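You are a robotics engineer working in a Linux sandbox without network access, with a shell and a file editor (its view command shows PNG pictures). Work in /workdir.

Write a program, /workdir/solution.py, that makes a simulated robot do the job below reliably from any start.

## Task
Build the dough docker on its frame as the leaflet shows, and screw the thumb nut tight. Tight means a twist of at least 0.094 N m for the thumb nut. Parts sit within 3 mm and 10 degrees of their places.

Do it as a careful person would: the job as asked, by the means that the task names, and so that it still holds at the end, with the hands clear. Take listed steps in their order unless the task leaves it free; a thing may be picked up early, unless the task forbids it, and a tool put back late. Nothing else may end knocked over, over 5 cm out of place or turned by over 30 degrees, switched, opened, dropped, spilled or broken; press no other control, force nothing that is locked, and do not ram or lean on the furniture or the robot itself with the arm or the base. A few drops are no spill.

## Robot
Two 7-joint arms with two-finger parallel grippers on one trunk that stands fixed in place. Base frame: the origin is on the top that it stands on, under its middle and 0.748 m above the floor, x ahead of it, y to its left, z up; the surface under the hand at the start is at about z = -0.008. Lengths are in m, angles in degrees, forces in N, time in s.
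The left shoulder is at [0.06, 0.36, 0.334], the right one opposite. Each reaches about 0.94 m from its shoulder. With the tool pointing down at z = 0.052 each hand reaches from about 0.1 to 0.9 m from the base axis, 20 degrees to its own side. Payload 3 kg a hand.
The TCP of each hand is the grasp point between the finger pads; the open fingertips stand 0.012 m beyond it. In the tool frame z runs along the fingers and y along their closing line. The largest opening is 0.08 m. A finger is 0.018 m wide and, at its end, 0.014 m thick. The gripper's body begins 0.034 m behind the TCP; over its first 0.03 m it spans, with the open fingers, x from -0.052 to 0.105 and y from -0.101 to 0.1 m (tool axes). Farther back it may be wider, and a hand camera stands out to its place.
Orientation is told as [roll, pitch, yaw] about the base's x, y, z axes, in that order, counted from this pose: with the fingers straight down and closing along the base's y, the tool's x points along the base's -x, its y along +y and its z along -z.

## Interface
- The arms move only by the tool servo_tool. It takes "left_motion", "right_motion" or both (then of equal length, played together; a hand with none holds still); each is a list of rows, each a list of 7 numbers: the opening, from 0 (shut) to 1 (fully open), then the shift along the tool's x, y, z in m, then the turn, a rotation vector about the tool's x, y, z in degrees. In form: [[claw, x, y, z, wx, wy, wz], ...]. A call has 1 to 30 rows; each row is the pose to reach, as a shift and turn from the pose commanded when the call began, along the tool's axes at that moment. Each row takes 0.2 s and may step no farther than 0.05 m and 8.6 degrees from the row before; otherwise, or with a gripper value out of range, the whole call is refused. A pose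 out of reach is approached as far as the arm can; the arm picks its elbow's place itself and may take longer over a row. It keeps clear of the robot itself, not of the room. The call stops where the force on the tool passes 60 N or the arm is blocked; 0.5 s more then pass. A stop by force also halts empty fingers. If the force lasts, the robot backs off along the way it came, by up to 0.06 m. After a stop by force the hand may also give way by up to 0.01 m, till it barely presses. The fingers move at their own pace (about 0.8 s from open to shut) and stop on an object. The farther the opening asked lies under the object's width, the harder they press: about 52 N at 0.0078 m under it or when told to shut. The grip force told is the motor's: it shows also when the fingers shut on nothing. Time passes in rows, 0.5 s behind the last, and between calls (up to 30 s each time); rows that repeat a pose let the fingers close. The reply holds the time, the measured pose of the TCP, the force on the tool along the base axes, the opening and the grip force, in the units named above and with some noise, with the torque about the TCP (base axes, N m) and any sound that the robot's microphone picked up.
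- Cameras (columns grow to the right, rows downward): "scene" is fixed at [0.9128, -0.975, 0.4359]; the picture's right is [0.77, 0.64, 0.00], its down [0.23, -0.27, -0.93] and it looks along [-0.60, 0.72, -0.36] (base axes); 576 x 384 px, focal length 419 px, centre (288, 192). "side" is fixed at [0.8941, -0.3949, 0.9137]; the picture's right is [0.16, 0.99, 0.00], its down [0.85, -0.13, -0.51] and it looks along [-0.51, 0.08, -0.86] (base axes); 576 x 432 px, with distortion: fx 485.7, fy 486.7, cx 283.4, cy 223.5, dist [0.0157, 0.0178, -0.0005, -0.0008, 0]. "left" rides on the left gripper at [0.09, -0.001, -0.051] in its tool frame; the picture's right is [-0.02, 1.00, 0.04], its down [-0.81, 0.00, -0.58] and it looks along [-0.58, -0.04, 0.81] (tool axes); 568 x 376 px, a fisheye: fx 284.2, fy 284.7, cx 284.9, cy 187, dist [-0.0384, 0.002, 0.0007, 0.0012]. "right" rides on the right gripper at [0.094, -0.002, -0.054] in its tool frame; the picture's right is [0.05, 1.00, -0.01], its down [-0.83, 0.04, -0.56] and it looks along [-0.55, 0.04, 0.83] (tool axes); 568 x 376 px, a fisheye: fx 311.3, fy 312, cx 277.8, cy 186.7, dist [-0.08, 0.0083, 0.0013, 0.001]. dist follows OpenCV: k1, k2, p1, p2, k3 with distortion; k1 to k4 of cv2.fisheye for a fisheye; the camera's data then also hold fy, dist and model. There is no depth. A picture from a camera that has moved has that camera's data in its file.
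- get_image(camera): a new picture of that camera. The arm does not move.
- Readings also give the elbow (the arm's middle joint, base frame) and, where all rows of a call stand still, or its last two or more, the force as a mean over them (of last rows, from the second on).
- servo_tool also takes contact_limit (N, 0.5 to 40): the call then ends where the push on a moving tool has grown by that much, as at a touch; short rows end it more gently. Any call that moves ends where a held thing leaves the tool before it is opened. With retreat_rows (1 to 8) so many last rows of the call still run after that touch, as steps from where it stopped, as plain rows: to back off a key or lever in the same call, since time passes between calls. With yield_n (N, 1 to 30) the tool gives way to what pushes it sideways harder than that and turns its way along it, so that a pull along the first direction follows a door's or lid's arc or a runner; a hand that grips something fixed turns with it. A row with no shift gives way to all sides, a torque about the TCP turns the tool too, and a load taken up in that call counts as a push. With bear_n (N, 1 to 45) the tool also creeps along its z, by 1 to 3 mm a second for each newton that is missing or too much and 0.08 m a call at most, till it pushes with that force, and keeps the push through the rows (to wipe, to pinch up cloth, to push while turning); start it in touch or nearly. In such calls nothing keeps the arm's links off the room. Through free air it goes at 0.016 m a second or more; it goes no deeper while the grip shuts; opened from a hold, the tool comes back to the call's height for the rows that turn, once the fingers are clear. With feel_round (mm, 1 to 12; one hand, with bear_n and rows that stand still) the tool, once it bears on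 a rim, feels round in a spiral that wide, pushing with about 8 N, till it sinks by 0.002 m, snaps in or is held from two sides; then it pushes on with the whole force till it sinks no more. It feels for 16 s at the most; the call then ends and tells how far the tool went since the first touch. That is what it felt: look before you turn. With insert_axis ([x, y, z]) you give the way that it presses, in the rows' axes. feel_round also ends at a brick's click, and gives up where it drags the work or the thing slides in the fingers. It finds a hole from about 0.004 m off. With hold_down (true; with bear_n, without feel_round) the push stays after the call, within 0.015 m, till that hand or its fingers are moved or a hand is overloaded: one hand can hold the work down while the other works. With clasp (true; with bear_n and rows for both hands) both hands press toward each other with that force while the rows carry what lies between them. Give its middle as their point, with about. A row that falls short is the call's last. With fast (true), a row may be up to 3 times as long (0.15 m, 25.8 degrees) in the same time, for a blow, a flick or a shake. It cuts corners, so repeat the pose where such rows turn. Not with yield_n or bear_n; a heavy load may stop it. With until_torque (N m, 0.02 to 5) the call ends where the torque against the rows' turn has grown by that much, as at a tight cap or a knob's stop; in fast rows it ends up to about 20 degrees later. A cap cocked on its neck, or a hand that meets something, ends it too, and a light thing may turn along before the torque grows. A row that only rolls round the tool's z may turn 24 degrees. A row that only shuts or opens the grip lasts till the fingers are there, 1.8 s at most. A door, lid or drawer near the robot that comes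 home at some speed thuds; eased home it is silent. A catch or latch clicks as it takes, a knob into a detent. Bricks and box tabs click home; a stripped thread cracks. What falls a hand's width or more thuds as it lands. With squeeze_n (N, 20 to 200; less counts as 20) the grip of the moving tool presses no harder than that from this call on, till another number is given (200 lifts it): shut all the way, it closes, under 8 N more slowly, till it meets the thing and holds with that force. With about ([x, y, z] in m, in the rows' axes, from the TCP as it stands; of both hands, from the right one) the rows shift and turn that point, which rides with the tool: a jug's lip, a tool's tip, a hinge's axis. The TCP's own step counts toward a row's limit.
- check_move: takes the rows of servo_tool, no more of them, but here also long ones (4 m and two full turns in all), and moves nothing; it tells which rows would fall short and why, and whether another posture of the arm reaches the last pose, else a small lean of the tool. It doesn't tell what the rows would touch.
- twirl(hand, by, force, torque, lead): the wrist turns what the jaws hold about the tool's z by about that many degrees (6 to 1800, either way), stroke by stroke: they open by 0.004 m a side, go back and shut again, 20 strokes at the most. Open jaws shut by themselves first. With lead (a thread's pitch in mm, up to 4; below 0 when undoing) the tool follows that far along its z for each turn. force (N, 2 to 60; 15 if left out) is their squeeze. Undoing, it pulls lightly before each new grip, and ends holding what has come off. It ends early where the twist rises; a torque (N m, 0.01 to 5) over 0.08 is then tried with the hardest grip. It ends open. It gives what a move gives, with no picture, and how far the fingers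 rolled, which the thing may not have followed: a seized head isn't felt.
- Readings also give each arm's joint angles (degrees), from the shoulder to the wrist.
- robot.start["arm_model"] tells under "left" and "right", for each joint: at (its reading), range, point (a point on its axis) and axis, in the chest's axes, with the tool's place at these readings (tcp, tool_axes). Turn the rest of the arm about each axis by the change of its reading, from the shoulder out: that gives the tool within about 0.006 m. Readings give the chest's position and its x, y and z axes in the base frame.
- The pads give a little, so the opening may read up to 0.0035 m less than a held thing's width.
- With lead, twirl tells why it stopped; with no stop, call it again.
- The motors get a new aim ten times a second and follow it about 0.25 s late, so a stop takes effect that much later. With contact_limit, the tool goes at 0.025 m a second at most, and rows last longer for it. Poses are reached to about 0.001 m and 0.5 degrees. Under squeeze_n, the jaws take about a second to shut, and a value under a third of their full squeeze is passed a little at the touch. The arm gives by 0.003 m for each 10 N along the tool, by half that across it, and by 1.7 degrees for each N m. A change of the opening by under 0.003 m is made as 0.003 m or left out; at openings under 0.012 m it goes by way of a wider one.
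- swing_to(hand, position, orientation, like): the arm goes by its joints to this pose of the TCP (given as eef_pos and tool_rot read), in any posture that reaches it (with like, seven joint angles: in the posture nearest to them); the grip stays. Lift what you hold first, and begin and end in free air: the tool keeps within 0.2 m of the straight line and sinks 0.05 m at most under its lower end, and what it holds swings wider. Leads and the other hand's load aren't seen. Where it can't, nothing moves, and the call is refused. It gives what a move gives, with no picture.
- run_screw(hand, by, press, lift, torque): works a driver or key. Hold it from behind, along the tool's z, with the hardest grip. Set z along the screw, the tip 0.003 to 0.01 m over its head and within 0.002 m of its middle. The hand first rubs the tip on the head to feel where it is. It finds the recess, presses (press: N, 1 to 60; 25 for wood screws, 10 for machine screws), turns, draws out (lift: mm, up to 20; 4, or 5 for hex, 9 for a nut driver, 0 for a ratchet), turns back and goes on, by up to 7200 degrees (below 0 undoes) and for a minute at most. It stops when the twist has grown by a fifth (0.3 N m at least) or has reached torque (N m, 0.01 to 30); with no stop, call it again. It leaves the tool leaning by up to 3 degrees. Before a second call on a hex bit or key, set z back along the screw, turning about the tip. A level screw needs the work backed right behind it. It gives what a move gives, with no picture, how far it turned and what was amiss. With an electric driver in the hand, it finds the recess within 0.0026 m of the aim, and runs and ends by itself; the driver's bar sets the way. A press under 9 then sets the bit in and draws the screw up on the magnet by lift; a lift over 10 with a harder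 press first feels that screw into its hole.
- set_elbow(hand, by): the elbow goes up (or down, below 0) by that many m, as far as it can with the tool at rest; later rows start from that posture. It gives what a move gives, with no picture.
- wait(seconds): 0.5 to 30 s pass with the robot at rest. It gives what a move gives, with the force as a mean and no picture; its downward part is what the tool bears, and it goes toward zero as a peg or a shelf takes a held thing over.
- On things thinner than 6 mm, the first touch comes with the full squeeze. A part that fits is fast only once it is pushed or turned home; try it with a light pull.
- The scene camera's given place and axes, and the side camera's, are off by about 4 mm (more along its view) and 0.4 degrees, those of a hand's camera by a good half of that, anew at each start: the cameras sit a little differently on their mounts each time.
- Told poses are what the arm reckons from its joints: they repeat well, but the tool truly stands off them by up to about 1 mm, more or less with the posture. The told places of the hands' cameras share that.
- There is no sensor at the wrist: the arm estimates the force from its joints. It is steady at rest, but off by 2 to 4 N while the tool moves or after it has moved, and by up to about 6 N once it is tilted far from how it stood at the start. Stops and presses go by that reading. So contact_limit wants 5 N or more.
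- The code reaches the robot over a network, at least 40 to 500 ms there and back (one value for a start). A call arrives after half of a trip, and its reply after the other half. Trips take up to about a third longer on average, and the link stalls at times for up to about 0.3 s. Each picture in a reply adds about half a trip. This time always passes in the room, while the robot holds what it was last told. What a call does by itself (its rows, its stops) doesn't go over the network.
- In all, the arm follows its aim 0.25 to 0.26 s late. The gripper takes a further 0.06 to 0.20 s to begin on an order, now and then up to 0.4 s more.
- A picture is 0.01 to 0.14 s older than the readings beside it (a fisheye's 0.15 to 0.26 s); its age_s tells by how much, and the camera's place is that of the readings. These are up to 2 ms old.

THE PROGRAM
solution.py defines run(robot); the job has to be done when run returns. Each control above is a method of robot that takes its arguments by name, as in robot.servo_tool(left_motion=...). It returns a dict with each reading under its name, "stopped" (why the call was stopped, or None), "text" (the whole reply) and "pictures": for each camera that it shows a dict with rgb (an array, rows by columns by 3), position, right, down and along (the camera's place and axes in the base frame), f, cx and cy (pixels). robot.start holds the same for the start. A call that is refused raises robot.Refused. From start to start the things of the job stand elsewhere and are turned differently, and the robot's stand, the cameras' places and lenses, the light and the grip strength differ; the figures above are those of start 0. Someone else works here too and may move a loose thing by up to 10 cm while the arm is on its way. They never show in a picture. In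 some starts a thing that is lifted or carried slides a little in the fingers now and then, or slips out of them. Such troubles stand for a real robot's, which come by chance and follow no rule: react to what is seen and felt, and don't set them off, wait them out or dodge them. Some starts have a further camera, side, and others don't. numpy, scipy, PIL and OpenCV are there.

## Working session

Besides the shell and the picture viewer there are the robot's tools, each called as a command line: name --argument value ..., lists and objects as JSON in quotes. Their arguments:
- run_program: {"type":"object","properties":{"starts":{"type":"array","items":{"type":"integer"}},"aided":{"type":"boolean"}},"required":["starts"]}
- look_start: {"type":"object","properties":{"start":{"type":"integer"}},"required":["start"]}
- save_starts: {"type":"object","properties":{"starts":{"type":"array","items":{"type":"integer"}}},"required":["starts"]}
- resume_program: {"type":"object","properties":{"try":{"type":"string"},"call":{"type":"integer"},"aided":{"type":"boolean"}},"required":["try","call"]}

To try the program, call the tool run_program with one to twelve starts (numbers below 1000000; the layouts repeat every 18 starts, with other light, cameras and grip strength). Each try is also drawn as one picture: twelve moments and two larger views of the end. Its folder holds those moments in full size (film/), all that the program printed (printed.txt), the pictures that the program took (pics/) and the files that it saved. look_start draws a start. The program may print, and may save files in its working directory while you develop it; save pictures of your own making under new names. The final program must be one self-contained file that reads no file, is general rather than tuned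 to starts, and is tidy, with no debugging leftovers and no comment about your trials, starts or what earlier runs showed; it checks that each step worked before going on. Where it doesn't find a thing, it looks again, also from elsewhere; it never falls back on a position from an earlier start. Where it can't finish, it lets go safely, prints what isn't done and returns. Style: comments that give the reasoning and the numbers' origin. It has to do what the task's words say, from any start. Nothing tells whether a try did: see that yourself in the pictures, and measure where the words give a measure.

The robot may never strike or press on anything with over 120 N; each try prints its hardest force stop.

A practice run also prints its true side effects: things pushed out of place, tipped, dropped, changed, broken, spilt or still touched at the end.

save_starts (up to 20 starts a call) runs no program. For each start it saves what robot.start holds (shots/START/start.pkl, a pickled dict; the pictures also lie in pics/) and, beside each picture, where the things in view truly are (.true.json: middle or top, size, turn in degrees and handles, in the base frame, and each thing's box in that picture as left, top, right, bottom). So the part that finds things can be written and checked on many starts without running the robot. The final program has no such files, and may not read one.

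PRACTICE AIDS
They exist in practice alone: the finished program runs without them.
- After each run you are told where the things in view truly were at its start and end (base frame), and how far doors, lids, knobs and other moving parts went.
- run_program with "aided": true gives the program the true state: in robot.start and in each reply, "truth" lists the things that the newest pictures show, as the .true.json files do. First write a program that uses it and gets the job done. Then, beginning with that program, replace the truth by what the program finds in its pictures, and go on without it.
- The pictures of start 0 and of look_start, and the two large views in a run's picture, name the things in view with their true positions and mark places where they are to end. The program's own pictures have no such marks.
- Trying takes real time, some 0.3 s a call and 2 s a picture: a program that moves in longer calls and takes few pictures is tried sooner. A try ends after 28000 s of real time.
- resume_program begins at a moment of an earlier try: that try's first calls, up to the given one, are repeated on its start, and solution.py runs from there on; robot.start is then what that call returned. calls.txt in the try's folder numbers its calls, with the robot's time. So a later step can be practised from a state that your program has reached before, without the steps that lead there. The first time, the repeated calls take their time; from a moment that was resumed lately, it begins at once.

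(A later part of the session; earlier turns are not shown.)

```bash
cd /workdir/dev; cat src/10_geometry.py src/20_views.py src/45_outlines.py src/47_eye.py src/50_measure.py
```

```text
import heapq
import time
from contextlib import suppress
from dataclasses import dataclass, field, replace
from functools import cache, partial
from itertools import islice

import cv2
import numpy as np
from scipy import ndimage
from scipy.spatial.distance import cdist
from scipy.spatial.transform import Rotation

UP = np.array([0.0, 0.0, 1.0])
TOOL_DOWN = np.diag([-1.0, 1.0, -1.0])      # the tool's axes at roll = pitch = yaw = 0


class GiveUp(Exception):
    """The job cannot be finished; the text says why."""


class Retry(Exception):
    """A step did not work and is to be tried afresh; the text says what was amiss."""


# ---------------------------------------------------------------------------
# Geometry
# ---------------------------------------------------------------------------

def wrap(angle, period=360.0):
    """The angle, brought as near to zero as whole periods allow."""
    return (angle + period / 2) % period - period / 2


def heading(angle):
    """Level unit vector(s) at this angle from the base's x."""
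    a = np.radians(angle)
    return np.stack([np.cos(a), np.sin(a), np.zeros_like(a)], -1)


def bearing(v):
    return np.degrees(np.arctan2(v[..., 1], v[..., 0]))


def level_distance(a, b):
    return np.linalg.norm(np.asarray(a)[..., :2] - np.asarray(b)[..., :2], axis=-1)


def unit(v):
    return v / np.maximum(np.linalg.norm(v, axis=-1, keepdims=True), 1e-9)


def at_height(p, z):
    return np.array([p[0], p[1], z])


def tool_axes(yaw, pitch=0.0, roll=0.0):
    """The tool's axes as columns. A pitch above zero raises the hand's camera side."""
    angles = np.stack(np.broadcast_arrays(roll, pitch, yaw), -1)
    return Rotation.from_euler("xyz", angles, degrees=True).as_matrix() @ TOOL_DOWN


def slope(axes):
    """How far the last of these axes leans from the upright."""
    return np.degrees(np.arccos(np.clip(axes[2, 2], -1.0, 1.0)))


def turn_by(rotvec):
    return Rotation.from_rotvec(rotvec, degrees=True).as_matrix()


def lattice(*axes):
    """Every combination of the given values, one to a row."""
    return np.stack(np.meshgrid(*axes, indexing="ij"), -1).reshape(-1, len(axes)).astype(float)


def span(half, step):
    """Evenly spaced values from -half to half."""
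    return np.linspace(-half, half, 2 * int(round(half / step)) + 1)


def filled(low, high, step):
    """Points all through a box, at most this far apart."""
    return lattice(*[np.linspace(a, b, int(np.ceil((b - a) / step)) + 1) for a, b in zip(low, high)])


def placed(points, origin, yaw):
    """Points given in a thing's own level axes, in the base frame."""
    return origin + points @ turn_by(yaw * UP).T


# ---------------------------------------------------------------------------
# Pictures, and fitting outlines to them
# ---------------------------------------------------------------------------

def sample(image, uv):
    """The image at these pixels, interpolated; zero outside."""
    flat = np.asarray(uv, np.float32).reshape(-1, 2)
    count = len(flat)
    # cv2.remap takes maps of under 32767 entries a side, so fold the list.
    folded = np.zeros((-(-count // 1024) * 1024, 2), np.float32)
    folded[:count] = flat
    out = cv2.remap(image, folded.reshape(-1, 1024, 2), None, cv2.INTER_LINEAR)
    return out.reshape(len(folded), -1)[:count].reshape(np.shape(uv)[:-1] + image.shape[2:])


class View:
    """A picture with its camera's place and lens."""

    def __init__(self, picture, tcp=None, tool=None):
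        self.position = np.array(picture["position"], float)
        self.axes = np.array([picture[k] for k in ("right", "down", "along")], float)
        self.focal = np.array([picture["f"], picture.get("fy", picture["f"])], float)
        self.centre = np.array([picture["cx"], picture["cy"]], float)
        self.dist = picture.get("dist")
        self.fisheye = picture.get("model") == "fisheye"
        self.rgb, self.materials = np.asarray(picture["rgb"]), None
        rgb = self.rgb.astype(np.float32)
        # For edges, hue counts more than brightness, which glints and shadows change as well.
        grey = rgb.mean(-1, keepdims=True)
        mixed = (0.5 * grey + 1.5 * (rgb - grey)) / max(float(np.median(rgb)), 20.0)
        self.smooth = cv2.GaussianBlur(mixed, (0, 0), 0.6)
        self.valid = np.zeros(rgb.shape[:2], np.float32)
        self.valid[2:-2, 2:-2] = 1.0
        if self.fisheye:        # the corners lie outside the lens's circle
            rows, columns = np.indices(rgb.shape[:2])
            radius = np.hypot(columns - self.centre[0], rows - self.centre[1])
            self.valid[radius > 0.485 * rgb.shape[1]] = 0.0
        self.tcp, self.tool = tcp, tool     # the hand's pose, for a hand's camera

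    def project(self, points):
        x, y, z = np.moveaxis((np.asarray(points) - self.position) @ self.axes.T, -1, 0)
        k = self.dist
        if self.fisheye:
            r = np.maximum(np.hypot(x, y), 1e-9)
            t = np.minimum(np.arctan2(r, z), 1.5)
            t2 = t * t
            gain = t * (1 + t2 * (k[0] + t2 * (k[1] + t2 * (k[2] + t2 * k[3])))) / r
            a, b = x * gain, y * gain
        else:
            z = np.maximum(z, 1e-6)
            a, b = np.clip(x / z, -1.2, 1.2), np.clip(y / z, -1.2, 1.2)
            if k is not None:
                r2 = a * a + b * b
                gain = 1 + r2 * (k[0] + r2 * (k[1] + r2 * k[4]))
                a, b = (a * gain + 2 * k[2] * a * b + k[3] * (r2 + 2 * a * a),
                        b * gain + 2 * k[3] * a * b + k[2] * (r2 + 2 * b * b))
        return np.stack([a, b], -1) * self.focal + self.centre

    def read(self, image, points):
        """The image at these places in the room, and whether each is in sight."""
        pieces = np.array_split(points, 1 + points.size // 60000)       # to spare memory
        uv = np.concatenate([self.project(piece).astype(np.float32) for piece in pieces])
        return sample(image, uv), sample(self.valid, uv) > 0.99

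    def hide(self, corners):
        """Mark as out of sight what a convex body with these corners covers."""
        hull = cv2.convexHull(np.round(self.project(corners)).astype(np.int32))
        cv2.fillConvexPoly(self.valid, hull, 0.0)

    def hide_balls(self, centres, radii):
        """The same for balls."""
        rays = centres - self.position
        distances = np.linalg.norm(rays, axis=1)
        ahead = rays @ self.axes[2] > 0.2 * distances
        sizes = self.focal[0] * np.arcsin(np.minimum(radii / distances, 0.8))
        for (u, v), size in zip(self.project(centres[ahead]), sizes[ahead]):
            cv2.circle(self.valid, (round(u), round(v)), round(size), 0.0, -1)

    def outline(self, edges):
        """Pixels and unit normals of edges, given as pairs of points."""
        uv = self.project(edges)
        along = unit(uv[..., 1, :] - uv[..., 0, :])
        return uv[..., 0, :], along[..., ::-1] * [1.0, -1.0]

    def contrast(self, uv, normal):
        """How much the colour changes across an edge at these pixels."""
        step = sample(self.smooth, uv + 0.8 * normal) - sample(self.smooth, uv - 0.8 * normal)
        return np.linalg.norm(step, axis=-1) * (sample(self.valid, uv) > 0.99)


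def segment(a, b, count):
    """A straight edge as pairs: a point on it, and one a little farther along it."""
    a, b = np.asarray(a, float), np.asarray(b, float)
    t = np.linspace(0, 1, count)[:, None] + [0.0, 0.01]
    return a + t[..., None] * (b - a)


def arc(centre, radius, first, last, count):
    """A level arc as such pairs."""
    return centre + radius * heading(np.linspace(first, last, count)[:, None] + [0.0, 0.5])


def edge_score(view, edges):
    """0 to 1: how well outlines (one to a row of the first axes) lie on edges in the picture."""
    strength = view.contrast(*view.outline(edges))
    return np.mean(strength / (strength + 0.15), -1)


def fit_edges(views, model, guess, spread, reaches=(3.0, 2.0, 1.5, 1.5)):
    """Refine a model's parameters till its outline lies on the pictures' edges.

    model(parameters, view) gives the edges; spread is how far each parameter is
    expected to lie from the guess. Each round looks so many pixels to either side
    of the outline for the strongest change of colour, then takes a least-squares
    step in which points that disagree with the rest count for little.
    Gives the parameters and how much was found of what is in sight of the outline.
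    """
    guess, spread = np.asarray(guess, float), np.asarray(spread, float)
    x = guess.copy()
    for reach in reaches:
        steps = span(reach, 0.125)
        slopes, offsets, strengths, in_sight = [], [], [], 0
        for view in views:
            uv, normal = view.outline(model(x, view))
            in_sight += sample(view.valid, uv).sum()
            profile = view.contrast(uv[:, None] + steps[:, None] * normal[:, None], normal[:, None])
            best = ndimage.gaussian_filter1d(profile, 2.0, axis=1, mode="nearest").argmax(1)
            inside = (best > 0) & (best < len(steps) - 1)
            offsets.append(steps[best])
            strengths.append(profile.max(1) * inside)
            nudged = [view.project(model(x + 0.02 * d, view)[:, 0]) for d in np.diag(spread)]
            slopes.append(np.sum((np.array(nudged) - uv) * normal, -1).T / 0.02)
        slope, offset, strength = np.vstack(slopes), np.hstack(offsets), np.hstack(strengths)
        trust = strength ** 2 / (strength ** 2 + 0.08 ** 2)     # 0.08: about twice the grain
        step = np.zeros(len(x))
        for tolerance in (reach, reach / 2, 0.5, 0.5):
            weight = 4.0 * trust / (1 + ((offset - slope @ step) / tolerance) ** 2) ** 2
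            step = np.linalg.solve(slope.T * weight @ slope + np.eye(len(x)),
                                   slope.T @ (weight * offset) - (x - guess) / spread)
        x += step * spread
    return x, float(trust @ (np.abs(offset - slope @ step) < 0.75) / max(in_sight, len(trust) / 2))


# ---------------------------------------------------------------------------
# Outlines of the kit's pieces, each in its own axes, for a camera at `eye`
# ---------------------------------------------------------------------------

def rod_edges(eye, a, b, radius, count):
    """The two sides of a round rod."""
    a, b = np.asarray(a, float), np.asarray(b, float)
    aside = np.cross(unit(b - a), eye - a)
    nearer = min(radius / max(np.linalg.norm(aside), 1e-9), 1.0)
    front = nearer * np.cross(unit(aside), unit(b - a))
    offsets = [radius * (front + side * np.sqrt(1 - nearer ** 2) * unit(aside)) for side in (-1, 1)]
    return np.concatenate([segment(a + offset, b + offset, count) for offset in offsets])


def drum_edges(eye, radius, bottom, top):
    """What stands out of a cylinder: the far side of the face in sight, the other's near side, two flanks."""
    near = bearing(eye)
    half = np.degrees(np.arccos(min(radius / np.hypot(*eye[:2]), 1.0)))
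    shown, hidden = (top, bottom) if eye[2] > bottom else (bottom, top)
    return np.concatenate([arc(shown * UP, radius, near + half + 10, near + 350 - half, 28),
                           arc(hidden * UP, radius, near - half, near + half, 28),
                           rod_edges(eye, (bottom + 0.001) * UP, (top - 0.001) * UP, radius, 5)])


def part_edges(kind, eye):
    near = bearing(eye)
    if kind is NUT:     # its head up to the chamfer, and so much of the boss under it as stands out beside it
        under = 0.0069
        boss = drum_edges(eye, 0.0088, 0.0, under - 0.001)
        beside = level_distance(boss[:, 0], (boss[:, 0, 2:] - under) * eye / eye[2]) > kind.face + 0.001
        return np.concatenate([drum_edges(eye, kind.face, under, 0.0193), boss[beside]])
    edges = [arc(kind.height * UP, kind.bore, near - 75, near + 75, 12)]
    if kind is not DISC:
        return np.concatenate(edges + [drum_edges(eye, kind.face, 0.0, kind.height)])
    edges.append(arc(kind.height * UP, kind.face, 0, 350, 36))
    middle = kind.height / 2 * UP
    for out in heading(near - wrap(near, 30) + span(120, 30)):      # the hub hides the other spikes
        across = unit(np.cross(out, eye - middle))
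        edges += [segment(middle + 0.0185 * out + side * 0.0022 * across,
                          middle + 0.025 * out + side * 0.0013 * across, 4) for side in (-1, 1)]
        point = middle + kind.radius * out
        edges.append(segment(point - 0.0003 * across, point + 0.0003 * across, 2))
    return np.concatenate(edges)


def tip_edges(eye, length):
    """So much of the axle as is bare, from its chamfered top down. The grey thread shows
    well; the shaft under it mirrors the wood."""
    near = bearing(eye)
    edges = [arc(0 * UP, 0.0031, near + 115, near + 245, 20),
             rod_edges(eye, -0.0012 * UP, -min(length, THREAD_LENGTH) * UP, AXLE_RADIUS, 14)]
    if length > THREAD_LENGTH + 0.004:
        edges += [arc(-THREAD_LENGTH * UP, AXLE_RADIUS, near - 65, near + 65, 12),
                  rod_edges(eye, -THREAD_LENGTH * UP, -length * UP, AXLE_RADIUS, 12)]
    return np.concatenate(edges)


def frame_edges(eye):
    """The stand's plate and rim, the handle and the axle."""
    near = np.sign(eye[1])
    plate, rim = near * STAND_HALF_WIDTH, near * RIM_HALF_WIDTH
    return np.concatenate([
        segment([STAND_FROM, plate, 0], [STAND_TO, plate, 0], 40),
        segment([STAND_FROM, -plate, STAND_HEIGHT], [0.045, -plate, STAND_HEIGHT], 20),
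        segment([STAND_FROM, -plate, STAND_HEIGHT], [STAND_FROM, plate, STAND_HEIGHT], 20),
        segment([STAND_TO, rim, STAND_HEIGHT], [STAND_TO, plate, STAND_HEIGHT], 6),
        segment([STAND_TO, -rim, RIM_HEIGHT], [STAND_TO, rim, RIM_HEIGHT], 14),
        rod_edges(eye, [0.12, 0, HANDLE_HEIGHT], [0.185, 0, HANDLE_HEIGHT], HANDLE_RADIUS, 15),
        AXLE_TOP * UP + tip_edges(eye - AXLE_TOP * UP, 0.13)])


@dataclass
class Fit:
    place: np.ndarray
    axes: np.ndarray
    scale: float
    share: float        # of its outline that was found


def trials(x=(0,), y=(0,), z=(0,), pitch=(0,), yaw=(0,), scale=(0,)):
    """Changes of a shape's place (m), turn (degrees) and size to be tried, along its own axes."""
    return lattice(x, y, z, [0], pitch, yaw, scale)


def fit_shape(views, edges_for, place, axes, scale, changes, shift, turn=(0, 0, 0), size=0.0, **options):
    """Lay a shape on the pictures: take the best of the changes, then refine it.
    shift, turn and size tell how far from there it may truly be."""
    edges = {view: edges_for((view.position - place) @ axes / scale) for view in views}

    def model(x, view):
        turned = edges[view] @ turn_by(-x[..., 3:6])[..., None, :, :]
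        return place + (x[..., None, None, :3] + (scale + x[..., None, None, 6:]) * turned) @ axes.T

    scores = [sum(edge_score(view, model(batch, view)) for view in views)
              for batch in np.array_split(changes, 1 + len(changes) // 500)]
    spread = np.maximum([*shift, *turn, size], 1e-6)
    x, share = fit_edges(views, model, changes[np.hstack(scores).argmax()], spread, **options)
    return Fit(place + axes @ x[:3], axes @ turn_by(x[3:6]), scale + x[6], share)


# ---------------------------------------------------------------------------
# The hand's camera
# ---------------------------------------------------------------------------

def pad_edges(_eye):
    """Edges of the two black pads of the open hand (tool frame, measured in its pictures)."""
    one = np.concatenate([
        segment([0.009, 0.0495, -0.0035], [0.009, 0.0495, 0.008], 12),
        segment([0.009, 0.0415, 0.0095], [0.009, 0.0485, 0.0095], 10),
        segment([-0.009, 0.0415, -0.0051], [-0.009, 0.0465, -0.0051], 8),
        segment([-0.009, 0.0405, -0.0041], [-0.009, 0.0405, -0.0011], 4)])
    return np.concatenate([one, one * [1, -1, 1]])


def camera_offset(shots):
    """How far a hand's camera truly sits from its told place, in the tool frame.

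    The told place is some millimetres out, more than a bore's play on the axle.
    The pads stand beside the grasp point, so once they are seen where they are,
    so is everything near the fingers.
    """
    views = []
    for picture, tcp, tool in shots:
        view = View(picture)
        view.position, view.axes = (view.position - tcp) @ tool, view.axes @ tool
        views.append(view)
    pads = fit_shape(views, pad_edges, np.zeros(3), np.eye(3), 1.0,
                     trials(span(0.009, 0.0015), span(0.008, 0.0005), span(0.009, 0.0005)), shift=[0.004] * 3)
    if pads.share < 0.4:
        raise Retry("a hand's camera did not show its fingers")
    return -pads.place


def hand_view(picture, tcp, tool, opening, offset):
    """A hand camera's view from its corrected place, without what the hand covers."""
    view = View(picture, tcp, tool)
    view.position = view.position + tool @ offset
    for y in np.arange(-0.1, 0.1, 0.02):        # the palm, in slices since the lens bends its edge
        view.hide(tcp + lattice([-0.02, 0.02], [y, y + 0.02], [-0.08, -0.033]) @ tool.T)
    for side in (-1, 1):
        inner = side * opening / 2
        pad = lattice([-0.009, 0.009], inner + side * np.array([-0.0005, 0.016]), [-0.005, 0.011])
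        root = lattice([-0.011, 0.011], inner + side * np.array([0.016, 0.03]), [-0.034, -0.022])
        view.hide(tcp + pad @ tool.T)
        view.hide(tcp + np.vstack([root, lattice([-0.009, 0.009], [inner + side * 0.006,
                                                 inner + side * 0.016], [-0.004])]) @ tool.T)
    return view


# ---------------------------------------------------------------------------
# Measuring things from near by
# ---------------------------------------------------------------------------

def measure_frame(views, frame):
    """The frame's outline, which also gives the table's height and the kit's size."""
    def shaft(eye):
        return rod_edges(eye, 0.045 * UP, 0.155 * UP, AXLE_RADIUS, 40)

    axes = turn_by(frame.yaw * UP)
    axle = fit_shape(views, shaft, frame.foot, axes, 1.0, trials(span(0.012, 0.0005), span(0.012, 0.0005)),
                     shift=(0.001, 0.001, 0))
    return fit_shape(views, frame_edges, axle.place, axes, 1.0,
                     trials(z=span(0.012, 0.001), yaw=span(4, 0.5), scale=span(0.08, 0.005)),
                     shift=(0.001, 0.001, 0.002), turn=(0, 0, 1), size=0.01)


def tilted_fits(view, part, scale):
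    """The other ways in which a part may lie: on its rim or, the nut, on its head."""
    kind, shifts = part.kind, trials(span(0.011, 0.001), span(0.011, 0.001))
    for tilt, toward in [*lattice([90], np.arange(0, 360, 15))] + [(180, 0)] * (kind is NUT):
        axes = turn_by(toward * UP) @ turn_by([0, tilt, 0])
        middle = part.place + scale * (kind.radius if tilt == 90 else kind.height / 2) * UP
        fit = fit_shape([view], partial(part_edges, kind), middle - scale * kind.height / 2 * axes[:, 2],
                        axes, scale, np.hstack([shifts[:, :3] @ axes, shifts[:, 3:]]),
                        shift=[0.001] * 3, turn=(5 * (tilt == 90), 0, 0))
        if kind is NUT and unit(fit.place - view.position) @ axes[:, 2] > 0.25:
            # Its outline is the same from both ends, but from this one its bore has to show black.
            ring = kind.bore * heading(np.arange(0, 360, 45)) @ axes.T
            bore, boss = (view.read(view.smooth, fit.place + times * ring)[0].mean() for times in (0.4, 1.6))
            fit.share += 0.4 - 0.5 * bore / max(boss, bore, 0.01)
        yield fit


def measure_part(view, part, scale):
    """A part on the table. The second of the fit's axes lies level, a quarter turn on from Part.turn.
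    From some sides two ways to lie look alike; then it stays with the one believed so far."""
    turns = span(13.5, 3) if part.kind is DISC else (0,)
    fits = [fit_shape([view], partial(part_edges, part.kind), part.place, np.eye(3), scale,
                      trials(span(0.011, 0.0008), span(0.011, 0.0008), yaw=turns),
                      shift=(0.002, 0.002, 0), turn=(0, 0, 3 * (part.kind is DISC)), size=0.02)]
    if part.kind is not DISC:
        fits += tilted_fits(view, part, scale)
    return max(fits, key=lambda fit: fit.share + 0.06 * (abs(slope(fit.axes) - part.tilt) < 45))


def measure_tip(views, frame, bare):
    """The axle's tip. The frame has about a degree of play in its stand, so the tip wanders. Its height
    stays, and is no longer sought once it is known: glints lower on the thread can look like the top."""
    unsure = 0.003 if len(frame.heights) < 3 else 0.0
    return fit_shape(views, partial(tip_edges, length=min(bare - 0.002, 0.04)), frame.tip, np.eye(3), frame.scale,
                     trials(span(0.005, 0.0004), span(0.005, 0.0004), span(unsure, 0.001)),
                     shift=(0.001, 0.001, 0.001), turn=(0.5, 0.5, 0))


def measure_held(view, kind, foot, scale):
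    """A part in the upright hand, whose foot is expected at this place in the tool frame."""
    axes = view.tool @ TOOL_DOWN

    def edges(eye):     # a disc is held between its spikes
        between = turn_by(15 * UP)
        return part_edges(kind, eye @ between) @ between.T

    return fit_shape([view], edges, view.tcp + view.tool @ foot, axes, scale,
                     trials(x=span(0.012, 0.0003)),
                     shift=(0.002, 0.0005, 0.0002), turn=(1, 2, 2), size=0.01)


def measure_nut(views, frame):
    """The nut, anywhere on the thread."""
    return fit_shape(views, partial(part_edges, NUT), frame.tip - 0.007 * UP, np.eye(3), frame.scale,
                     trials(span(0.009, 0.0006), span(0.009, 0.0006), span(0.009, 0.00075)),
                     shift=(0.001, 0.001, 0.001), turn=(1, 1, 0))


def measure_stacked(views, kind, frame, foot_z):
    """A part on the axle, with its foot at this height or, if it has stuck on the way, higher.
    The frame may have slid a little toward its handle."""
    share = (foot_z - frame.foot[2]) / (frame.tip[2] - frame.foot[2])
    place = frame.foot + share * (frame.tip - frame.foot)
    changes = trials(x=0.002 + span(0.003, 0.001), z=np.arange(-0.005, frame.tip[2] - foot_z, 0.001),
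                     yaw=span(13.5, 3) if kind is DISC else (0,))
    return fit_shape(views, partial(part_edges, kind), place, turn_by(frame.yaw * UP), frame.scale, changes,
                     shift=(0.0006, 0.0006, 0.003), turn=(0, 0, 3 * (kind is DISC)))
```

```bash
cd /workdir/dev; cat src/60_arm.py src/70_room.py
```

```text
# ---------------------------------------------------------------------------
# The arms. A pose is [x, y, z, yaw, pitch]; its yaw is not wrapped, so that it
# also tells how far the wrist is wound.
# ---------------------------------------------------------------------------

FULL_OPENING = 0.08
FINGERTIP, FINGER_HALF_WIDTH = 0.0124, 0.009
# From the arm model: the wrist's middle lies behind the grasp point and beside the tool's axis.
WRIST_BACK, WRIST_ASIDE, UPPER_ARM, FOREARM = 0.207, 0.088, 0.3266, 0.3928
CRANKS = (-14.6, 12.1, 0.0)     # the links' own axes, against the lines from joint to joint


def pose_at(place, yaw, pitch=0.0):
    return np.array([*place[:3], yaw, pitch], float)


def raised(pose, by):
    return pose_at(pose[:3] + by * UP, *pose[3:])


def shifted(pose, by):
    """The pose, moved along its own tool axes."""
    return pose_at(pose[:3] + tool_axes(*pose[3:]) @ by, *pose[3:])


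def steps_between(poses, length, angle):
    """Poses along the lines from one pose to the next, no farther apart than this."""
    steps = []
    for a, b in zip(poses, poses[1:]):
        count = max(np.linalg.norm(b[:3] - a[:3]) / length, np.linalg.norm(b[3:] - a[3:]) / angle, 1)
        steps.extend(np.linspace(a, b, int(np.ceil(count)) + 1)[1:])
    return np.array(steps)


class Arm:
    """One arm with its hand and camera."""

    def __init__(self, robot, side):
        self.robot, self.side = robot, side
        model = robot.start["arm_model"][side]
        self.shoulder = np.add(robot.start["chest position"], model["point"][0])
        self.sense = np.sign(model["axis"][0][2])       # one arm counts its turning joints the other way
        # The last joint turns against the first. This is its middle, as a yaw from the arm's own bearing.
        self.unwound = -self.sense * np.mean(model["range"][6])
        self.opening = FULL_OPENING     # as asked; self.width is as measured
        self.offset = None              # of the camera
        self.trim = np.zeros(3)         # what the axle has shown that camera to be off by
        self.parked = False
        self.by_wall = False            # whether its elbow could get as far as the wall
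        self.note(robot.start)
        self.resync()
        camera = View(robot.start["pictures"][side])
        self.mount = (camera.position - self.tcp) @ self.tool, camera.axes @ self.tool

    def note(self, reply):
        self.tcp = np.array(reply[self.side + "_eef_pos"], float)
        self.angles = np.array(reply[self.side + "_tool_rot"][::-1], float)
        self.tool = tool_axes(*self.angles)
        self.force = np.array(reply[self.side + "_force"], float)
        self.width = reply[self.side + "_grip_width"]
        self.joints = reply[self.side + "_joint angles"]
        self.stopped = reply.get("stopped")
        return reply

    def resync(self):
        """Rows count from the pose last commanded, which no reading gives: take the measured one for it."""
        wound = bearing(self.tcp - self.shoulder) - self.sense * self.joints[6]
        self.pose = pose_at(self.tcp, wound + wrap(self.angles[0] - wound), self.angles[1])
        self.aimed_axes = self.tool

    def easy_yaw(self, place):
        """The yaw that leaves the wrist in the middle of its range at this place."""
        return bearing(place[..., :3] - self.shoulder) + self.unwound

    def within(self, place, least, most):
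        """The nearest place at that height whose level distance from the shoulder lies between these."""
        reach = np.clip(level_distance(place, self.shoulder), least, most)
        return at_height(self.shoulder + reach * heading(bearing(place[:3] - self.shoulder)), place[2])

    def posture(self, poses):
        """Where the wrist and the elbow stand at these poses, with the elbow up."""
        along = tool_axes(poses[:, 3], poses[:, 4])[:, :, 2]
        behind = poses[:, :3] - WRIST_BACK * along
        inward = heading(bearing(self.shoulder - behind))
        wrist = behind + WRIST_ASIDE * unit(inward - np.sum(inward * along, 1, keepdims=True) * along)
        line = wrist - self.shoulder
        length = np.linalg.norm(line, axis=1, keepdims=True)
        ahead = np.clip((length ** 2 + UPPER_ARM ** 2 - FOREARM ** 2) / (2 * length), -UPPER_ARM, UPPER_ARM)
        upward = unit(UP - line * line[:, 2:] / length ** 2)
        return wrist, self.shoulder + ahead * unit(line) + np.sqrt(UPPER_ARM ** 2 - ahead ** 2) * upward

    def bends(self, poses):
        """The angles of joints 2, 4 and 6 in that posture, and the bearing of the arm."""
        wrist, elbow = self.posture(poses)
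        outward = bearing(wrist - self.shoulder)
        links = np.array([elbow - self.shoulder, wrist - elbow, tool_axes(poses[:, 3], poses[:, 4])[:, :, 2]])
        slopes = np.degrees(np.arctan2(np.sum(links * heading(outward), -1), links[..., 2])).T + CRANKS
        return wrap(np.diff(slopes, prepend=0.0) - 60) + 60, outward

    def forearm(self, poses):
        """For each pose, the forearm and the wrist as balls: their centres and radii.

        They grow toward the elbow, which may have drifted by some 6 cm. The wrist's motor bulges
        out toward the other arm, and swings about the tool's axis when the arm is tightly folded.
        """
        radii = np.array([*np.linspace(0.12, 0.06, 6), 0.06, 0.06, 0.06, 0.06, 0.06])
        for pose, wrist, elbow, fold in zip(poses, *self.posture(poses), self.bends(poses)[0][:, 1]):
            along = tool_axes(*pose[3:])[:, 2]
            behind = pose[:3] - WRIST_BACK * along
            bulge = wrist + 0.085 * self.sense * unit(np.cross(along, wrist - behind))
            swings = np.interp(fold, (160, 172), (10, 40)) * np.outer([-1, 0, 1], along)
            yield np.vstack([np.linspace(elbow, wrist, 6), (wrist + behind) / 2, 0.7 * bulge + 0.3 * elbow,
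                             behind + turn_by(swings) @ (bulge - behind)]), radii

    def may_reach(self, poses):
        """A quick test by the joints' ranges; can_follow has the last word.
        A tightly folded arm throws its elbow about, which will not do beside the wall."""
        _, elbow, wrist = self.bends(poses)[0].T
        return ((elbow > 43) & (elbow < (153 if self.by_wall else 180)) & (wrist > -20)
                & (np.abs(poses[:, 3] - self.easy_yaw(poses)) < 145))

    def straight(self):
        """Whether the elbow stands about where posture() has it."""
        return abs(self.joints[2]) < (8 if self.by_wall else 15)

    def cramped(self):
        """Whether the arm is folded nearly to its stop, or has its elbow thrown out sideways."""
        return self.joints[3] > 166 or abs(self.joints[2]) > 60

    def rows(self, poses):
        rows, turn = [], np.zeros(3)
        for pose in poses:
            nearest = Rotation.from_matrix(self.aimed_axes.T @ tool_axes(*pose[3:])).as_rotvec(degrees=True)
            # Past half a turn, the short way round would wind the wrist the wrong way.
            turn = min((nearest, nearest - 360 * unit(nearest)), key=lambda way: np.linalg.norm(way - turn))
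            shift = self.aimed_axes.T @ (pose[:3] - self.pose[:3])
            rows.append([float(value) for value in (self.opening / FULL_OPENING, *shift, *turn)])
        return {self.side + "_motion": rows}

    def can_follow(self, poses):
        """Whether the robot says that the arm gets through these poses, clear of itself."""
        steps = steps_between([self.pose, *poses], 0.12, 45)
        steps = steps[np.linspace(0, len(steps) - 1, min(len(steps), 30)).round().astype(int)]
        return "every row is in reach" in self.robot.check_move(**self.rows(steps))["text"]

    def move(self, *poses, step=0.045, **options):
        """Go through these poses. True if the hand got there without being stopped."""
        steps = steps_between([self.pose, *poses, poses[-1]], step, 8.0)
        for batch in np.array_split(steps, -(-len(steps) // 21)):       # 21 rows stay under half a turn
            self.note(self.robot.servo_tool(**self.rows(batch), **options))
            self.pose, self.aimed_axes = batch[-1], tool_axes(*batch[-1, 3:])
            short = (np.linalg.norm(self.tcp - self.pose[:3]) > 0.006
                     or np.linalg.norm(self.tool - self.aimed_axes) > 0.08)
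            if self.stopped or short:
                self.resync()
                return False
        return True

    def straighten(self):
        """With the hand upright and at rest, bring the elbow back to its place.
        Rows let the upper arm twist, which would take the elbow sideways into the room."""
        if self.straight():
            return
        ((shoulder, elbow, wrist),), (outward,) = self.bends(self.pose[None])
        like = [self.sense * outward, shoulder, 0, elbow, 0, wrist, self.sense * (outward - self.pose[3])]
        with suppress(self.robot.Refused):
            self.note(self.robot.swing_to(hand=self.side, position=self.pose[:3].tolist(),
                                          orientation=[0, 0, float(wrap(self.pose[3]))],
                                          like=[float(angle) for angle in like]))
            self.resync()

    def set_fingers(self, opening, **options):
        """Open or shut the fingers with the hand at rest."""
        self.opening = float(np.clip(opening, 0.0, FULL_OPENING))
        return self.note(self.robot.servo_tool(**self.rows([self.pose] * 3), **options))

    def picture(self):
        """A picture with the hand's place and axes. These follow from the camera's, which are
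        newer than the last move's readings: the hand settles by another half millimetre."""
        time.sleep(0.35)    # a picture is up to 0.26 s older than the place that is told with it
        picture = self.robot.get_image(camera=self.side)["pictures"][self.side]
        self.tool = np.transpose([picture[axis] for axis in ("right", "down", "along")]) @ self.mount[1]
        self.tcp = picture["position"] - self.tool @ self.mount[0]
        return picture, self.tcp, self.tool

    def look(self):
        return hand_view(*self.picture(), self.width, self.offset)


# ---------------------------------------------------------------------------
# Keeping clear of the room. The robot avoids only itself, so the hand, wrist
# and forearm are tested here against all that the cameras have found.
# ---------------------------------------------------------------------------

# The right hand as boxes in the tool frame (measured in the fixed cameras' pictures); the left is its mirror.
HAND_BOXES = np.array([
    [(-0.022, -0.103, -0.100), (0.022, 0.103, -0.034)],     # palm
    [(-0.053, -0.023, -0.076), (-0.020, 0.023, -0.037)],    # the box on its back
    [(0.072, -0.020, -0.080), (0.110, 0.020, -0.050)],      # camera
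    [(0.078, -0.020, -0.050), (0.102, 0.020, -0.041)],      # its lowest edge
    [(-0.036, -0.020, -0.100), (0.085, 0.020, -0.062)],     # its bracket
    [(-0.034, -0.090, -0.140), (0.034, 0.000, -0.100)],     # the bulge on the arm's last link
    [(-0.012, 0.000, -0.130), (0.012, 0.103, -0.100)],      # the plug opposite
    [(-0.044, -0.044, -0.290), (0.044, 0.044, -0.100)]])    # that link
HOVER = 0.06        # back from a grip; from here the hand's camera looks straight at the part
CARRY = 0.235       # over the table: a held part passes the tallest axle by 3 cm
ROOMY = 0.01        # to spare under way, where that can be had
LEANS = (-25, -19, -13, -7, 0, 8, 15, 22, 29, 36, 43)       # any farther, camera or box would meet the table


class Room:
    """All that is known of the bench."""

    def __init__(self, shoulders):
        self.shoulders = shoulders
        self.table_z = -0.005   # till it is measured: the robot stands within about 1 cm of the top
        self.frame = self.leaflet = self.wall = None
        self.loose = []         # parts on the table
        self.stacked = []       # kinds on the axle; the nut counts once it is tight
        self.nut_on = False

    def stack_top(self):
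        return self.table_z + self.frame.scale * (COLLAR_TOP + sum(kind.height for kind in self.stacked))

    def set_table(self, z):
        self.table_z = z
        for place in [self.frame.foot] + [part.place for part in self.loose]:
            place[2] = z

    def fixtures(self):
        """All but the table and the loose parts, as groups of balls: (centres, radius).
        The radii include a margin for how well each thing's place is known."""
        groups = [(filled((0, 0, 0), (0, 0, 0.09), 0.015), 0.052),          # the mast between the arms
                  (filled((-0.04, 0, 0.11), (0.04, 0, 0.11), 0.02), 0.04),
                  (np.linspace((0, 0, 0.12), (-0.06, 0, 0.6), 25), 0.03)]
        for shoulder in self.shoulders:     # each arm's plate, and its column, from which the robot keeps 2 cm
            foot = at_height(shoulder, self.table_z)
            groups += [(foot + filled((-0.15, -0.09, 0.005), (0.094, 0.09, 0.005), 0.014), 0.011),
                       (foot + filled((-0.06, 0, 0.03), (0, 0, 0.09), 0.03), 0.09),
                       (filled(foot + 0.12 * UP, shoulder, 0.03), 0.09)]
        k = self.frame.scale
        rod = filled((0, 0, COLLAR_TOP), (0, 0, AXLE_TOP), 0.006)
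        kit = [(filled((first + 0.003, 0.003 - half, top - 0.003),          # the stand's plate and rim
                       (STAND_TO - 0.003, half - 0.003, top - 0.003), 0.0055), 0.004)
               for first, half, top in ((STAND_FROM, STAND_HALF_WIDTH, STAND_HEIGHT),
                                        (RIM_FROM, RIM_HALF_WIDTH, RIM_HEIGHT))]
        kit += [(filled((0.151, -0.015, 0.03), (0.163, 0.015, 0.097), 0.008), 0.008),         # the cradle
                (filled((0.058, 0, 0.03), (0.058, 0, HANDLE_HEIGHT), 0.006), 0.012),          # the fork
                (filled((0.066, 0, HANDLE_HEIGHT), (HANDLE_TO - 0.007, 0, HANDLE_HEIGHT), 0.006), 0.015),
                (rod, 0.008), (rod[-1:], 0.021 if self.nut_on else 0.01)]                     # the axle
        kit += [(point + 0.019 * heading(np.arange(0, 360, 20)), 0.01) for point in rod
                if self.table_z + k * point[2] < self.stack_top() - 0.001]
        groups += [(placed(k * centres, self.frame.foot, self.frame.yaw), radius) for centres, radius in kit]
        foot, facing, width = self.leaflet
        up, across = filled((0, -0.5), (1, 0.5), 0.04).T
        card = np.stack([-LEAFLET_DEPTH * up, across, LEAFLET_HEIGHT * up], 1)
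        flap = np.stack([-1.25 * LEAFLET_DEPTH * up, across, 0 * up], 1)
        groups.append((placed(width * np.vstack([card, flap]), foot, facing), 0.012))
        wall = filled((0, -0.9, 0), (0, 0.9, 1.0), 0.05)
        duct = filled((0.05, -0.9, 0.19), (0.05, 0.9, 0.28), 0.045)
        groups.append((placed(np.vstack([wall, duct]), *self.wall), 0.04))
        return groups

    def obstacles(self, without=None):
        """The centres and radii of all those balls, and of such round every loose part but one."""
        rims = [(part.place + self.frame.scale * (part.kind.radius * heading(np.arange(0, 360, 20))
                                                  + part.kind.height * UP), 0.001)
                for part in self.loose if part is not without]
        groups = self.fixtures() + rims
        return (np.vstack([centres for centres, _ in groups]),
                np.hstack([np.full(len(centres), radius) for centres, radius in groups]))

    def note_parts(self, views):
        """Bring the list of loose parts up to date with these pictures."""
        for centres, radius in self.fixtures():
            for view in views:
                view.hide_balls(centres, radius)
        cameras = np.array([view.position[:2] for view in views])
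        seen = find_parts(views, self.table_z, self.frame.scale,
                          np.maximum(cameras.min(0) - 0.5, BENCH_LOW), np.minimum(cameras.max(0) + 0.5, BENCH_HIGH))
        unseen = list(self.loose)
        pairs = [(level_distance(part.place, new.place), part, new) for part in unseen for new in seen]
        for distance, part, new in sorted(pairs, key=lambda pair: pair[0]):
            if part.kind is new.kind and distance < part.kind.radius + 0.012 and part in unseen and new in seen:
                if not part.tilt:       # else its colour shows beside its place
                    part.place = new.place
                unseen.remove(part)
                seen.remove(new)
        for part in unseen:     # it is gone if bare wood shows in its place
            if wood_share(views, self.table_z, part.place + part.kind.height / 2 * UP, part.kind.face) > 0.85:
                self.loose.remove(part)
        self.loose += seen


def clearance(obstacles, arm, poses, opening, loaded=False):
    """For each pose, the least room between the arm and an obstacle (15 mm at most)."""
    points = np.vstack([obstacles[0], arm.shoulder * [1, -1, 1]])      # and the other arm's shoulder
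    margins = np.append(obstacles[1], 0.16)
    inner = opening / 2
    fingers = np.array([[(-0.009, inner, -0.006), (0.009, inner + 0.015, FINGERTIP)],
                        [(-0.011, inner, -0.034), (0.011, inner + 0.029, -0.006)]])
    load = np.array([[(-inner, -inner / 2, 0), (inner, inner / 2, FINGERTIP)]])
    boxes = np.vstack([HAND_BOXES * [1, arm.sense, 1], fingers, fingers * [1, -1, 1], load[:int(loaded)]])
    middles, halves = boxes.mean(1), np.abs(boxes[:, 1] - boxes[:, 0]) / 2
    result = []
    for pose, axes, (balls, radii) in zip(poses, tool_axes(poses[:, 3], poses[:, 4]), arm.forearm(poses)):
        room = (cdist(balls, points) - radii[:, None] - margins).min()
        local = (points - pose[:3]) @ axes
        near = (np.abs(local - [0.03, 0, -0.14]) - margins[:, None] < [0.1, 0.12, 0.17]).all(1)
        outside = np.abs(local[near, None] - middles) - halves
        gaps = np.linalg.norm(np.maximum(outside, 0), axis=2) + np.minimum(outside.max(2), 0)
        result.append((gaps.min(1) - margins[near]).min(initial=min(room, 0.015)))
    return np.array(result)


def routes(room, arm, goal, without=None):
    """Ways to a pose that keep clear of the room: straight if it is near, else up, across and down."""
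    obstacles = room.obstacles(without)

    def margin(way):
        """The least room along a way. What an end lacks is excused near that end."""
        poses = steps_between([way[0], *way], 0.015, 8.0)
        in_reach = arm.may_reach(poses)
        if not in_reach[in_reach.argmax():].all():      # it may begin at the end of a joint's range
            return -np.inf
        spare = clearance(obstacles, arm, poses, max(arm.width, arm.opening), arm.opening == 0)
        gain = 0.002 * np.arange(-1, len(poses) - 1)
        excused = np.minimum(min(spare[0], 0) + gain, gain[::-1] if way[-1] is goal else np.inf)
        return spare[spare < excused].min(initial=ROOMY)

    def ways_up(pose, z):
        """Ways to an upright pose at this height: straight up if the arm can, or slanting off to any side."""
        over = arm.within(at_height(pose, max(z, pose[2])), 0.30, 0.76)
        yaw = np.clip(pose[3], arm.easy_yaw(over) - 144, arm.easy_yaw(over) + 144)
        yield [pose, pose_at(over, yaw)]
        for far, side in lattice([0.04, 0.1, 0.16], np.arange(0, 360, 45)):
            top = pose_at(over + far * heading(side), yaw)
            yield [pose, top]
            yield [pose, pose_at(pose[:3] + far * heading(side) + 0.02 * UP, *pose[3:]), top]
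            yield [pose, pose_at(top, *pose[3:]), top]

    def roomiest(ways):
        best, most = None, -0.001
        for way in ways:
            if (spare := margin(way)) >= ROOMY:
                return way
            if spare > most:
                best, most = way, spare
        return best

    def round_the_shoulder(a, b, wider):
        ends = np.array([a, b])[:, :3]
        reach = np.linspace(*level_distance(ends, arm.shoulder), 5) + wider * np.array([0, 1, 1, 1, 0])
        poses = np.linspace(a, b, 5)
        poses[:, :2] = (arm.shoulder + reach[:, None] * heading(np.linspace(*bearing(ends - arm.shoulder), 5)))[:, :2]
        return poses

    if not arm.may_reach(goal[None]):
        return
    # Only up high can an arm be straightened; but a part is safer carried low, should it slip out.
    stay_low = arm.opening == 0 and arm.straight() and not arm.by_wall
    near = 0.03 if arm.cramped() else 0.33 if stay_low else 0.15
    if (np.linalg.norm(goal[:3] - arm.pose[:3]) < near and abs(goal[3] - arm.pose[3]) < 65
            and margin([arm.pose, goal]) >= ROOMY):
        yield [goal]
    for height in (CARRY, CARRY + 0.1):
        up, down = (roomiest(ways_up(pose, room.table_z + height)) for pose in (arm.pose, goal))
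        if up and down:
            a, b = up[-1], down[-1]
            for across in ([a, b], round_the_shoulder(a, b, 0.0), round_the_shoulder(a, b, -0.08)):
                if margin(across) >= ROOMY / 2:
                    yield [*up[1:], *across[1:-1], *down[::-1]]


def grip_pose(place, yaw, pitch):
    """The pose that grips a part here, with the fingers' lowest corner 1 mm over the table."""
    lean = np.radians(abs(pitch))
    return pose_at(place + (FINGERTIP * np.cos(lean) + FINGER_HALF_WIDTH * np.sin(lean) + 0.001) * UP, yaw, pitch)


def hover_over(grip):
    return shifted(grip, [0, 0, -HOVER])


def opening_for(kind):
    """7 mm to spare at either side of a part."""
    return 2 * kind.radius + 0.014


@dataclass
class Grip:
    arm: Arm
    pose: np.ndarray
    opening: float


def laying_lean(part, pitch):
    """The lean for setting down a part that was taken with this one. A tilted part is rolled
    as far as the hand can lean the other way, and so comes to lie on its next face."""
    return pitch if part.tilt == 0 else min(LEANS) if pitch > 0 else max(LEANS)


def holds_on(room, part, pitch):
    """Ways for the pads to lie on a part: a yaw (give or take the part's period), how far
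    short of the part's middle they stop, and a cost for being less sure or less usual."""
    if part.tilt:
        return [(part.turn + 180 * (pitch <= 0), 0.0, (90 - abs(pitch - laying_lean(part, pitch))) / 2)]
    if part.turn is None:       # counted from the frame, to get the yaws that fit best beside it
        shorts = (0.0, 0.003, 0.006) if pitch else (0.0,)
        return [(room.frame.yaw + turn, short, 3 * (turn % 15 > 0))
                for turn in (0, 7.5, 15, 22.5) for short in shorts]
    if pitch == 0:              # a pad holds a disc firmly by two of its twelve spikes
        holds = [(15, 0.0, 0)]
    elif abs(pitch) < 20:       # for shifting it one will do
        holds = [(15, 0.0, 0), (0, 0.0, 0), (7.5, 0.0, 4), (-7.5, 0.0, 4)]
    else:                       # this pad is too narrow down there for two, and would wedge in between them
        holds = [(0, 0.0, 0), (15, 0.007, 0), (7.5, 0.0015, 14), (-7.5, 0.0015, 14)]
    return np.add(holds, [part.turn, 0, 0])


def grip_choices(room, arm, part, pitch):
    """Grips on a part with this lean, whether or not there is room for them, each with a cost.

    The lean is about the fingers' closing line, so the pads stay upright; it lets the hand
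    stand away from the handle, the leaflet or the arm's own base. For more room still, the hand
    may stop short of the part's middle, or stand aside and sweep it in with one finger.
    """
    middle = arm.easy_yaw(part.place)
    asides = span((FULL_OPENING - opening_for(part.kind)) / 2, 0.01)
    for first, short, drawback in holds_on(room, part, pitch):
        for yaw, aside in lattice(middle + wrap(first - middle + np.arange(0, 360, part.period)), asides):
            place = part.place + short * np.sign(pitch) * heading(yaw) + aside * heading(yaw + 90)
            cost = (drawback + 500 * abs(aside) + (500 + 20 * abs(pitch)) * short + 0.05 * abs(pitch)
                    + 0.01 * abs(yaw - middle) + 0.015 * abs(yaw - arm.pose[3]))
            yield cost, Grip(arm, grip_pose(place, yaw, pitch), opening_for(part.kind) + 2 * abs(aside))


def best_grips(room, part, choices, least_room):
    """Those of the choices for which there is room, the best first. Lack of room and likeness
    to a grip that failed add to the cost, so a choice is only tested once it is the cheapest."""
    obstacles = room.obstacles(part)

    @cache
    def tightness(index):
        grip = choices[index][1]
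        way_in = np.linspace(grip.pose, hover_over(grip.pose), 5)
        if not grip.arm.may_reach(way_in).all():
            return np.inf
        for poses in (way_in[:1], way_in):      # most fail at the grip itself
            if (spare := clearance(obstacles, grip.arm, poses, grip.opening).min()) < least_room:
                return np.inf
        _, elbow, wrist = grip.arm.bends(way_in)[0].T
        strain = max(elbow.max() - 170, 0) + max(-15 - wrist.min(), 0)      # near the joints' stops
        return 2e5 * max(0.011 - spare, 0) ** 2 + 3 * strain

    def doubt(grip):
        return sum(16 if abs(grip.pose[3] - old.pose[3]) < 25 else 4 for old in part.tried
                   if old.arm is grip.arm and abs(grip.pose[4] - old.pose[4]) < 10)

    queue = sorted((cost, index) for index, (cost, _) in enumerate(choices))
    while queue:
        least, index = heapq.heappop(queue)
        cost, grip = choices[index]
        total = cost + tightness(index) + doubt(grip)
        if total <= least:
            yield grip
        elif total < np.inf:
            heapq.heappush(queue, (total, index))
```

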